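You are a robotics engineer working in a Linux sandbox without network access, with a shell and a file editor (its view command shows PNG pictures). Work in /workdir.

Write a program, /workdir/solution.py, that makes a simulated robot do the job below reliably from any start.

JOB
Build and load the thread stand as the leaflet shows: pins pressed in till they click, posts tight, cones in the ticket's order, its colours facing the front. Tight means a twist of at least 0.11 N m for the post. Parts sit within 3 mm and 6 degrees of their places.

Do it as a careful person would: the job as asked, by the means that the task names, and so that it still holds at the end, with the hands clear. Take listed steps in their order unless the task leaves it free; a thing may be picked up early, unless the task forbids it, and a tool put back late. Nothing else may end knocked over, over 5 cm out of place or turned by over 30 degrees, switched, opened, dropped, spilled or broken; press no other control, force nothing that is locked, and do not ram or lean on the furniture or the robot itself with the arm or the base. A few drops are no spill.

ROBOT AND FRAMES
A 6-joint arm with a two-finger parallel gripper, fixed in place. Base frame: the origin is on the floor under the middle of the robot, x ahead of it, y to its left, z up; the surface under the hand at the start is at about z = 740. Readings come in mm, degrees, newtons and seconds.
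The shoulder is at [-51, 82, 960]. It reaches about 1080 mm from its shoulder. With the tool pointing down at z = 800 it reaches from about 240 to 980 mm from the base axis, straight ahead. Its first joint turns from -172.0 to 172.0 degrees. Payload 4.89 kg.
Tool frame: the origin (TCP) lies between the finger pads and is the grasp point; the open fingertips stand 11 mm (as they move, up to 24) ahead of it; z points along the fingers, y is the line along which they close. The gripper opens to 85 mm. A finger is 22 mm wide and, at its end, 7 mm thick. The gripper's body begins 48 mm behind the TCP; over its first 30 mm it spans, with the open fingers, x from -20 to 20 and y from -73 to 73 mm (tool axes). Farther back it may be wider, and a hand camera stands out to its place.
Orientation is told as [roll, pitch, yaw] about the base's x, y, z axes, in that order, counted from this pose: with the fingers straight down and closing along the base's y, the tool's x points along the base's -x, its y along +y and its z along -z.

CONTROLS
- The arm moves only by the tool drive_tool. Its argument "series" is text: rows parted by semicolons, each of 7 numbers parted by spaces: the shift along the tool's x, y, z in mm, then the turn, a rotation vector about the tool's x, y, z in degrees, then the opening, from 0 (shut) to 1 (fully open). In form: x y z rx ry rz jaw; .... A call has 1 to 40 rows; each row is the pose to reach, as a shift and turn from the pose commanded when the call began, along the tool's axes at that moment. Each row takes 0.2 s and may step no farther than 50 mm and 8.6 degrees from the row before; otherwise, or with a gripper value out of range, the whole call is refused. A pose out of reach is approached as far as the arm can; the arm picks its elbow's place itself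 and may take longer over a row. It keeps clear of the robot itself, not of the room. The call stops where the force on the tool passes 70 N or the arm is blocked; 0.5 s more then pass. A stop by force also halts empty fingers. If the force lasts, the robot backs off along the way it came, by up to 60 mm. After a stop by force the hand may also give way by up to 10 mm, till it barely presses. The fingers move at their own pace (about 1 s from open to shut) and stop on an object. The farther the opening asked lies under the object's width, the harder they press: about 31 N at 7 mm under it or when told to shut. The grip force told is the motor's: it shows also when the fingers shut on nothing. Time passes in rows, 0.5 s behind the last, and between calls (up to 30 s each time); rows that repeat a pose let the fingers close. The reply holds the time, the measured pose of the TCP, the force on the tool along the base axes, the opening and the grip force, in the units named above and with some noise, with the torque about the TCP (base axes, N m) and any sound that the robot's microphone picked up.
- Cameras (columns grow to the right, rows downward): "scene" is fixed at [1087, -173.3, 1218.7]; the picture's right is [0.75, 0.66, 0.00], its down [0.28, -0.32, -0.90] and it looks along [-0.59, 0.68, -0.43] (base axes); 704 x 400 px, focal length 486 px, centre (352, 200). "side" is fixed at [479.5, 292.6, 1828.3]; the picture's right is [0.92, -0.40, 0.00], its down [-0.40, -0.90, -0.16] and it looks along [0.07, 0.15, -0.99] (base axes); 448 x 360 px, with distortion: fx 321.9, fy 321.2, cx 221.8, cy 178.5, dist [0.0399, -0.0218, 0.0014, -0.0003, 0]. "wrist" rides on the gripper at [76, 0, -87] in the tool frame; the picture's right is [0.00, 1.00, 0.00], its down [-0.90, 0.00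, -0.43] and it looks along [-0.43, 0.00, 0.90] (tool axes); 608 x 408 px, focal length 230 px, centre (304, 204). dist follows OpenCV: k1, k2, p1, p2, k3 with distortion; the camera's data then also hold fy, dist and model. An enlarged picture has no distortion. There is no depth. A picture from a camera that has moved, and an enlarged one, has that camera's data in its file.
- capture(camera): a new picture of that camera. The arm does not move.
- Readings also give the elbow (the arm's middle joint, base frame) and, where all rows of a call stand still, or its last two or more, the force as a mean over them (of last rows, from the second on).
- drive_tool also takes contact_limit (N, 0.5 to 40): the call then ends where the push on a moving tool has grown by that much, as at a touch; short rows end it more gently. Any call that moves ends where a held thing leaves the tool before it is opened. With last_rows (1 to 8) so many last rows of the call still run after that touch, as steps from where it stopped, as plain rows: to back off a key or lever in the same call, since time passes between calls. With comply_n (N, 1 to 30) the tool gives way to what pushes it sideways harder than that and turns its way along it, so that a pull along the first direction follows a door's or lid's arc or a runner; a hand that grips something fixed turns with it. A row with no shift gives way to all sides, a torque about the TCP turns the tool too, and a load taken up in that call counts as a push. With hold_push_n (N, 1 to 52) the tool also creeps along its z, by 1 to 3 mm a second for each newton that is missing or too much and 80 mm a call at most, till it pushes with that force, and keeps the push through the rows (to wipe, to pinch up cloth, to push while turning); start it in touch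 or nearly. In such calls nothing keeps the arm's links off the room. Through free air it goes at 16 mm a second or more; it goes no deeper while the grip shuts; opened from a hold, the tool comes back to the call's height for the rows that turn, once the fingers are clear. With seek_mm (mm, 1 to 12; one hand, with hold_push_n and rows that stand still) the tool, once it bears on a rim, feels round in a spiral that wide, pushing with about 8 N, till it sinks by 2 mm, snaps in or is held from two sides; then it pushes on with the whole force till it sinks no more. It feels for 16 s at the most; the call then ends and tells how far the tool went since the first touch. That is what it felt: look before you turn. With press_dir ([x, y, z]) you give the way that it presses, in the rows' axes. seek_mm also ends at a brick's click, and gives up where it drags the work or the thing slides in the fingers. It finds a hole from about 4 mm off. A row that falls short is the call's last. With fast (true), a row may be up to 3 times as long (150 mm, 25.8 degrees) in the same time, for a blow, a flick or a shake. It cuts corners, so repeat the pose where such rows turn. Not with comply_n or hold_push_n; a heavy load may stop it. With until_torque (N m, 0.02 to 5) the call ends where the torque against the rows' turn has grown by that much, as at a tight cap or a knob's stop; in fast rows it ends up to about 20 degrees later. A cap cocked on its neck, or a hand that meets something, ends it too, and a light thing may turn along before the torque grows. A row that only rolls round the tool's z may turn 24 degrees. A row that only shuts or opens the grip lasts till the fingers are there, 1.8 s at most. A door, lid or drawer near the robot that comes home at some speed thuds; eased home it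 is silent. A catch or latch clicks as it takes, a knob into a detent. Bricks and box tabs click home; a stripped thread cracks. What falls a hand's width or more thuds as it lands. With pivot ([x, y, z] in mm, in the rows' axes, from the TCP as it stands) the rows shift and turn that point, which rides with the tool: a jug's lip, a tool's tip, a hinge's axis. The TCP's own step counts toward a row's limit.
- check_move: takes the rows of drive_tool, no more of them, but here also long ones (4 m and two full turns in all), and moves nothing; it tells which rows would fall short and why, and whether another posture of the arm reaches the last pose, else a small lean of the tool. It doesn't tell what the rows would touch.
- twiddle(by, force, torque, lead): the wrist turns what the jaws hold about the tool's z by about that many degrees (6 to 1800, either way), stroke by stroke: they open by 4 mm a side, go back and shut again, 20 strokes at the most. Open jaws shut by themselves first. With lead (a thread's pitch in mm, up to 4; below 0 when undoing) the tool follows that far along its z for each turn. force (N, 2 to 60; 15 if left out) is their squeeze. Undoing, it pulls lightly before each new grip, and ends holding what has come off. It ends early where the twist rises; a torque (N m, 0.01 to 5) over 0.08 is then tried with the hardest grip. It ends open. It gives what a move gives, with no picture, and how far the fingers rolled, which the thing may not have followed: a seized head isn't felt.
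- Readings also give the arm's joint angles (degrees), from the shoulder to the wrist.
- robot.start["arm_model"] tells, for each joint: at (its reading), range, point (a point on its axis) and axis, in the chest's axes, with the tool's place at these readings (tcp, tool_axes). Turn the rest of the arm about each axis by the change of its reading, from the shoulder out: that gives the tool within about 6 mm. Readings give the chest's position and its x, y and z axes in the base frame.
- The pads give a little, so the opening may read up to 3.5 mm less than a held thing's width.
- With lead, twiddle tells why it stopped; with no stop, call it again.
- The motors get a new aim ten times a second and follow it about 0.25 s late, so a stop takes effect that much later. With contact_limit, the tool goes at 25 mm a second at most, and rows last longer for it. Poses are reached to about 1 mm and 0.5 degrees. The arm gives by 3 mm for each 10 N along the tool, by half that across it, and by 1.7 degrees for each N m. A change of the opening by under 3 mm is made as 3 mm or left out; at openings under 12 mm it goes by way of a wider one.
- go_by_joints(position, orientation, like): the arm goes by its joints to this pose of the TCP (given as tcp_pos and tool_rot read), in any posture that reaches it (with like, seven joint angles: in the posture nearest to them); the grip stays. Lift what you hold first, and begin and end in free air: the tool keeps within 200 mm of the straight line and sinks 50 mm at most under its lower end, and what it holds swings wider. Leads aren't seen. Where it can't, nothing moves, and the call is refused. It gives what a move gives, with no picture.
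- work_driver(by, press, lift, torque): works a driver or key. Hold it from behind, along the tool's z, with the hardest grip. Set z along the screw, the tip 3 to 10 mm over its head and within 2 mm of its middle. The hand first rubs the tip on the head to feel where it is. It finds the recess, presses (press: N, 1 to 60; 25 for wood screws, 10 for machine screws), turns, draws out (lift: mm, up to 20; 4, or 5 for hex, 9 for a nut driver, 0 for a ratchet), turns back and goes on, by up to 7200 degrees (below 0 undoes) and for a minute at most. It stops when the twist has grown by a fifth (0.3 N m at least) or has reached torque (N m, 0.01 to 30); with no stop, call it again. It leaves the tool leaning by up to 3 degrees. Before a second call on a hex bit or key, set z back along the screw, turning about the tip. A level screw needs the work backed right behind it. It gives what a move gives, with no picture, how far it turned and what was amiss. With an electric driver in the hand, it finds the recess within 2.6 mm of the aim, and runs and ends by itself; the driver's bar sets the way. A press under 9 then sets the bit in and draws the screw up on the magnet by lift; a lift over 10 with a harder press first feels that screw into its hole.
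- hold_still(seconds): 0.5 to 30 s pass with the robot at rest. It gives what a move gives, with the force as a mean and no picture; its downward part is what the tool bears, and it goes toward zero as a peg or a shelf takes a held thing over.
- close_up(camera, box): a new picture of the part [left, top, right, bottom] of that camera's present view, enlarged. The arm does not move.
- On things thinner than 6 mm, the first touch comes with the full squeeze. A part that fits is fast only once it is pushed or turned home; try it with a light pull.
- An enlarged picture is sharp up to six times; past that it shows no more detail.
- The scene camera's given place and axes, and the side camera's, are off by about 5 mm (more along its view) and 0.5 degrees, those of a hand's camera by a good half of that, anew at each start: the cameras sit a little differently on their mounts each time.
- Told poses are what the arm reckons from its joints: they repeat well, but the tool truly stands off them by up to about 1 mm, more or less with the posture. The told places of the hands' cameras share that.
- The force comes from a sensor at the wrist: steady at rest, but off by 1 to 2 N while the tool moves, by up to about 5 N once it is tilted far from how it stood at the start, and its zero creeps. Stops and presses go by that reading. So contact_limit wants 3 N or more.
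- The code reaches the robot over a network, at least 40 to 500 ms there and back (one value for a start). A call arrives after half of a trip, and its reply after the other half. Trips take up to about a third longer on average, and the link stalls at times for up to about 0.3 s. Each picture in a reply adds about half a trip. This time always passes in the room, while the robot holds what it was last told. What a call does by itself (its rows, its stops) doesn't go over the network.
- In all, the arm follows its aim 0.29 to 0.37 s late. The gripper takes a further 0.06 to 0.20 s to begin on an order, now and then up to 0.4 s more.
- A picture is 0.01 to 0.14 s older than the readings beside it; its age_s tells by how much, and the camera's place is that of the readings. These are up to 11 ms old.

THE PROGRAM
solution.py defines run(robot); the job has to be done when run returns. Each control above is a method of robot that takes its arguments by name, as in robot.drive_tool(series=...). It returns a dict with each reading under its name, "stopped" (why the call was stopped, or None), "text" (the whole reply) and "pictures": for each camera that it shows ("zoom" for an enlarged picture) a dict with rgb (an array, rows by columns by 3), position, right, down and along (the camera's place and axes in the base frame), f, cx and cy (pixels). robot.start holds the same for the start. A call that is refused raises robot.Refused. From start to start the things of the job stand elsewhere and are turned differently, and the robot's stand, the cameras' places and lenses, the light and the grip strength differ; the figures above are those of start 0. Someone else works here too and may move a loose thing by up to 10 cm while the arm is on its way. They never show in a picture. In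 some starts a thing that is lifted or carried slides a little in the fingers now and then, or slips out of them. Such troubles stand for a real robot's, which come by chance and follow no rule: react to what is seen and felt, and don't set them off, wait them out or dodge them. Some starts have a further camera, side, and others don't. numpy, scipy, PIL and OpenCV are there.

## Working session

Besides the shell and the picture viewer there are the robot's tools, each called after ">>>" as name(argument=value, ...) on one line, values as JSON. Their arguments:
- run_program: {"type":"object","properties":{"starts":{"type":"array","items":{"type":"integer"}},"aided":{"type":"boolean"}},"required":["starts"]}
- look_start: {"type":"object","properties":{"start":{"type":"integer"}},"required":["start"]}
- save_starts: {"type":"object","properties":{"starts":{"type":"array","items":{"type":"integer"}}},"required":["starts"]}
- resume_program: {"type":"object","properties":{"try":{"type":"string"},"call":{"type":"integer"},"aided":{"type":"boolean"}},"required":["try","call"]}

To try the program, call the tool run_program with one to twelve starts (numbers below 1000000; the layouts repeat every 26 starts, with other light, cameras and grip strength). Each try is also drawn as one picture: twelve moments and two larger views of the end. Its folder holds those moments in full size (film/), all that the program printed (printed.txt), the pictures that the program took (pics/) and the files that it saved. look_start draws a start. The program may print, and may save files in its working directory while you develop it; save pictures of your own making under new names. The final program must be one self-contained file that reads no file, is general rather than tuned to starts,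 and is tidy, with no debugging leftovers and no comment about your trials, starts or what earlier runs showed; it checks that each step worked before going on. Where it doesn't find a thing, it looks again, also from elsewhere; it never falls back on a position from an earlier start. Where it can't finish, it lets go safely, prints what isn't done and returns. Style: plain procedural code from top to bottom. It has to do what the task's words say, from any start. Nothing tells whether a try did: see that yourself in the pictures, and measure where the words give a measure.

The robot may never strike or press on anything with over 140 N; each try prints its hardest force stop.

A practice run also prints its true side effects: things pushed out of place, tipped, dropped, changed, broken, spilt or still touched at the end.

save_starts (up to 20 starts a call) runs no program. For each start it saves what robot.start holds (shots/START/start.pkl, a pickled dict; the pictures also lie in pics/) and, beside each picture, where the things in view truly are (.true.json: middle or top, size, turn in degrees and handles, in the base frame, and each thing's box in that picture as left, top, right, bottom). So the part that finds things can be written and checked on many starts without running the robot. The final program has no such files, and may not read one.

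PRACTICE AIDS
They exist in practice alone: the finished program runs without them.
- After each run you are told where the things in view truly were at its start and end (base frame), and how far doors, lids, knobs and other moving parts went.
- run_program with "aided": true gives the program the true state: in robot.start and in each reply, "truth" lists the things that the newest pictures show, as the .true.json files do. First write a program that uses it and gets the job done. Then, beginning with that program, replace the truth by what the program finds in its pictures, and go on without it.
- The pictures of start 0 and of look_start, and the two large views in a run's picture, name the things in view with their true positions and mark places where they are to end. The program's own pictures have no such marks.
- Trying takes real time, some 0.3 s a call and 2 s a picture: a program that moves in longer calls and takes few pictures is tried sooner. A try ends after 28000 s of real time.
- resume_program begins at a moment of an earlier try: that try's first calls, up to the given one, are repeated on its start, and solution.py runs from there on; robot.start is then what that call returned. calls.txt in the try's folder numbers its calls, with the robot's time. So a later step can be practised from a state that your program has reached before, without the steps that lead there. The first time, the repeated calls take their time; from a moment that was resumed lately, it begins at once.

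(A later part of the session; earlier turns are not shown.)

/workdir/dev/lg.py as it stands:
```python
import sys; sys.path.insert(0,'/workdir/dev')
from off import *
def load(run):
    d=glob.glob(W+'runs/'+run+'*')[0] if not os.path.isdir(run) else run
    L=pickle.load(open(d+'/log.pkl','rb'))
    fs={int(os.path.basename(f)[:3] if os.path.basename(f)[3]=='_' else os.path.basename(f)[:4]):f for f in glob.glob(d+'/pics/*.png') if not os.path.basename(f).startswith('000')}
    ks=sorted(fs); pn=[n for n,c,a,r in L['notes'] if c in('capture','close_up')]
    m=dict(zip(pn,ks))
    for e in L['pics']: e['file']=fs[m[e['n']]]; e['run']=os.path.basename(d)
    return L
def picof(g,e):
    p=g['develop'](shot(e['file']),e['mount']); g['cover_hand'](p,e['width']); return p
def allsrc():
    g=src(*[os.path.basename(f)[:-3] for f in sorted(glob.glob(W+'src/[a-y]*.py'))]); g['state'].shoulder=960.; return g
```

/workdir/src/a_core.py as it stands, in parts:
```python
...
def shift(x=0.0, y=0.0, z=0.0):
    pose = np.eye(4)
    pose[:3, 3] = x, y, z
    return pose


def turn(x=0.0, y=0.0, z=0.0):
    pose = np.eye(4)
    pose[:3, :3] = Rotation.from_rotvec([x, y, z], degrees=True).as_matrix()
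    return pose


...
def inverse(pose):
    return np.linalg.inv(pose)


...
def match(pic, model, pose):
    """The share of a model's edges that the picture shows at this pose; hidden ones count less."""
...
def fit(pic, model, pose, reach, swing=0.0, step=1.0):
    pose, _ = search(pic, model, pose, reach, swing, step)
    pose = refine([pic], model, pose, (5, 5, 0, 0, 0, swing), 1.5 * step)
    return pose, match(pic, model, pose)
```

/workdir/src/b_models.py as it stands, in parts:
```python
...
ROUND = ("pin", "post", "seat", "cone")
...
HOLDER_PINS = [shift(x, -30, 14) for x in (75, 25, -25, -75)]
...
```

View /tmp/post.png

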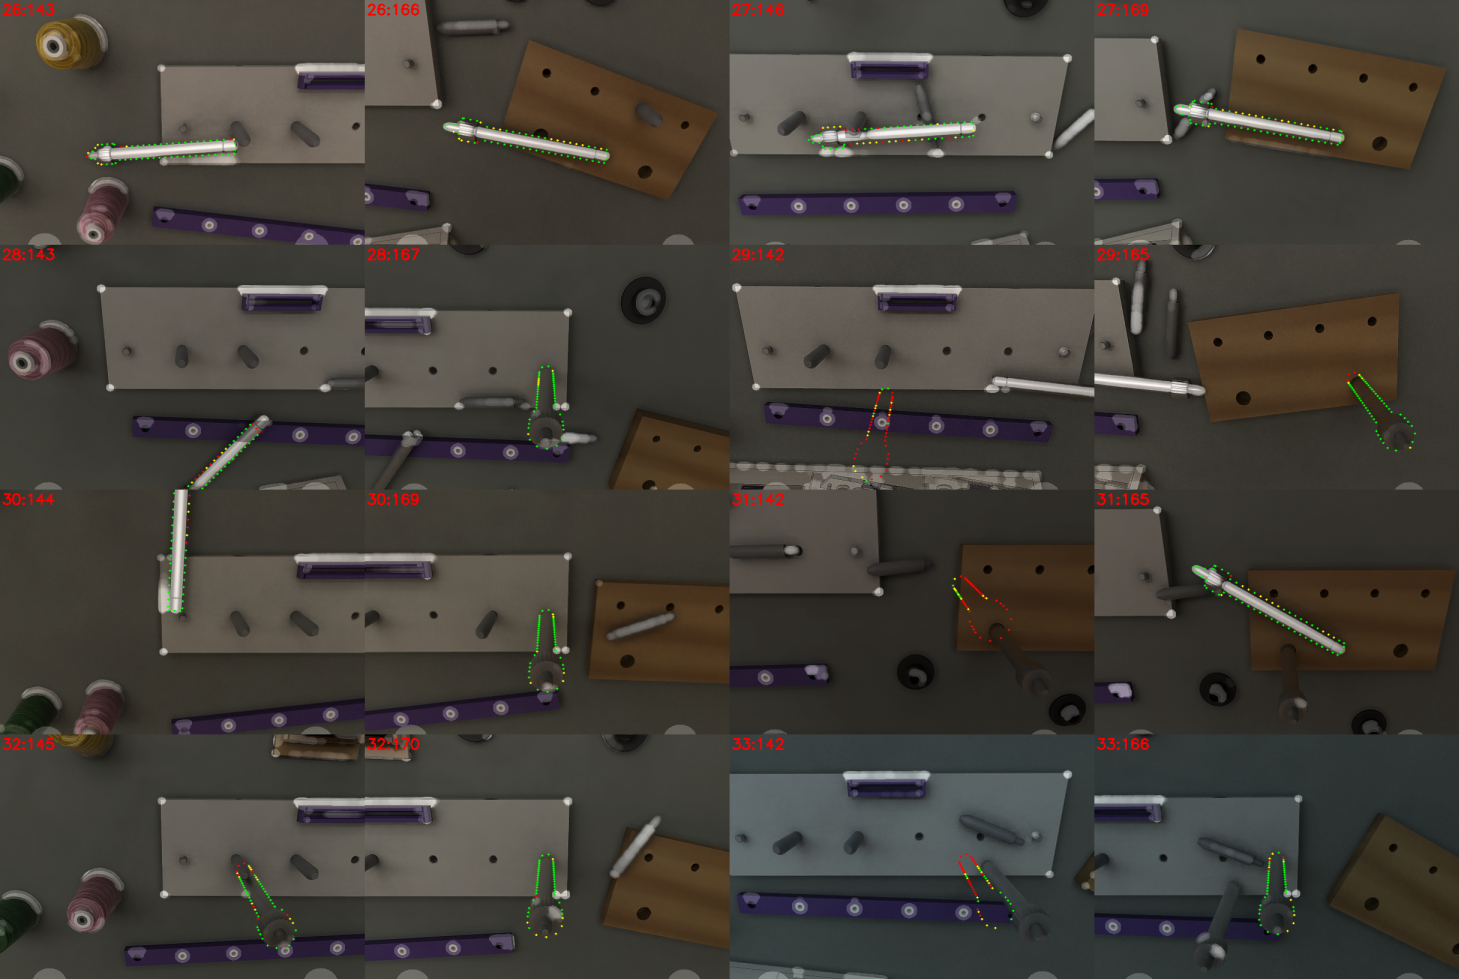

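```bash
cd /workdir && grep -h -A1 "locate ticket" runs/01[456]*/dbg.txt | grep width; grep -h "left\|held thing" runs/015*/dbg.txt | cut -c1-200; for d in runs/015*; do echo $d $(cat $d/printed.txt); done; python3 - <<'E'
import sys; sys.path.insert(0,'/workdir/dev')
from lg import *
import collections
texts=collections.Counter()
for d in glob.glob('runs/01[56]*'):
    L=pickle.load(open(d+'/log.pkl','rb'))
    for n,c,a,r in L['notes']:
        if r.get('stopped'):
            import re; texts[re.sub(r'\d+(\.\d+)?','#',r['stopped'])]+=1
for k,v in texts.items(): print(v,k)
print([r['text'] for n,c,a,r in L['notes']][60])
E
```

```text
[347] width 2.1 24.5 [0.7, 0.5, 0.2]
[345] width 2.1 31.7 [0.0, 1.0, 0.6]
[354] width 2.0 25.7 [-0.2, 1.2, -0.3]
[344] width 2.0 30.8 [0.0, -1.0, 0.0]
[345] width 2.0 22.8 [-0.7, -0.8, 0.3]
[333] width 2.1 33.9 [-0.7, 0.2, 0.5]
[351] width 2.0 22.2 [1.0, 0.2, -0.3]
[348] width 2.0 25.9 [0.4, -0.8, 0.5]
[345] width 2.0 27.1 [0.5, -0.7, 0.1]
[350] width 2.0 31.8 [-0.2, -0.1, 0.1]
[351] width 2.0 26.6 [0.6, 1.0, 0.8]
[355] width 2.0 23.7 [-0.5, 0.2, 1.2]
runs/015_start10 Not done: the arm was stopped: stopped in row 5: the held thing left the tool; the commanded pose is now the measured one
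runs/015_start11 Not done: the pin missed its hole
runs/015_start12
runs/015_start13 Not done: it did not go home
runs/015_start2 Not done: the arm was stopped: stopped in row 14: the held thing left the tool; the commanded pose is now the measured one
runs/015_start3 Not done: the arm was stopped: stopped in row 13: the held thing left the tool; the commanded pose is now the measured one
runs/015_start4 Not done: the arm was stopped: stopped in row 9: the held thing left the tool; the commanded pose is now the measured one
runs/015_start5
runs/015_start6
runs/015_start7 Not done: the arm was stopped: stopped in row 12: the held thing left the tool; the commanded pose is now the measured one
runs/015_start8 Not done: the cone is not where it was seen
runs/015_start9 Not done: the pin missed its hole
118 stopped in row #: the force on the tool changed by as much as was asked; the commanded pose now lies on the row's line, as far along as the tool got
12 the twist at the wrist rose to the torque asked for
1 stopped in row #: the force on the tool passed its limit at # N (the readings are from after the stop); the commanded pose is now the measured one
6 stopped in row #: the held thing left the tool; the commanded pose is now the measured one
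taken
```

```bash
cd /workdir && cat > /tmp/t1.py <<'E'
import sys,time; sys.path.insert(0,'/workdir/dev')
from lg import *
g=allsrc(); st=g['state']; globals().update({k:v for k,v in g.items() if not k.startswith('__')})
import collections
T=collections.defaultdict(list); F=collections.defaultdict(list); E=collections.defaultdict(list)
N={'seat': 'cone seat', 'cone': 'embroidery cone', 'rail': 'guide rail', 'ticket': 'colour ticket', 'pin': 'spool pin', 'post': 'post'}
for d in sorted(glob.glob(W+'runs/01[56]*')):
    L=load(d)
    for e in L['pics']:
        if e.get('tag')=='locate':
            k=e['kind']; pic=picof(g,e); m=UPRIGHT_EDGES[k]
            p,s=fit(pic,m,e['guess'],5,0 if k in ROUND else 2,.7); T[k].append(s); E[k].append((inverse(e['hand'])@p)[:2,3]-(inverse(e['hand'])@e['est'])[:2,3])
            if k in('pin','post'):
              for dy in (-20,20):
                q=shift(*e['hand'][:3,1]*dy)@e['guess']; F[k].append(fit(pic,m,q,5,0,.7)[1])
    # holder orientation
    pics=[picof(g,e) for e in L['pics'][1:7]]
    H=[P for k,P,o in L['pics'][-1]['things'] if k=='holder'][0]
    e=[e for e in L['pics'] if any(k=='pin' for k,P,o in e['things'])][0]; H=[P for k,P,o in e['things'] if k=='holder'][0]
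    print(os.path.basename(d),[round(float(sum(match(pic,pin_edges,H@turn(z=w)@pl) for pic in pics for pl in HOLDER_PINS)),1) for w in (0,180)],end='; ')
print()
for k in T: print(k,len(T[k]),np.round(np.sort(T[k])[:6],2),'false',np.round(np.sort(F[k])[-5:],2),np.round(np.mean(E[k],0),2),np.round(np.abs(E[k]).max(0),2))
E
python3 /tmp/t1.py
```

```text
015_start10 [14.3, 6.4]; 015_start11 [15.0, 6.6]; 015_start12 [11.6, 7.5]; 015_start13 [14.8, 6.2]; 015_start2 [14.6, 7.3]; 015_start3 [14.3, 6.6]; 015_start4 [15.1, 7.3]; 015_start5 [14.3, 6.6]; 015_start6 [14.6, 7.0]; 015_start7 [8.3, 5.4]; 015_start8 [14.3, 7.2]; 015_start9 [15.2, 7.1]; 016_start26 [13.6, 8.0]; 016_start27 [13.1, 7.5]; 016_start28 [14.9, 7.6]; 016_start29 [13.5, 6.6]; 016_start30 [15.5, 7.4]; 016_start31 [14.7, 6.3]; 016_start32 [15.2, 7.3]; 016_start33 [14.5, 6.3]; 
pin 72 [0.94 0.94 0.94 0.94 0.94 0.95] false [0.39 0.4  0.41 0.42 0.42] [0.01 0.  ] [0.07 0.07]
post 28 [0.61 0.61 0.63 0.63 0.64 0.65] false [0.28 0.29 0.29 0.31 0.33] [0. 0.] [0. 0.]
seat 51 [0.03 0.04 0.04 0.05 0.86 0.88] false [] [0. 0.] [0. 0.]
cone 48 [0.02 0.02 0.02 0.03 0.08 0.68] false [] [0. 0.] [0. 0.]
rail 12 [0.34 0.44 0.5  0.5  0.52 0.52] false [] [0. 0.] [0. 0.]
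ticket 14 [0.67 0.67 0.69 0.7  0.74 0.76] false [] [0. 0.] [0. 0.]
```

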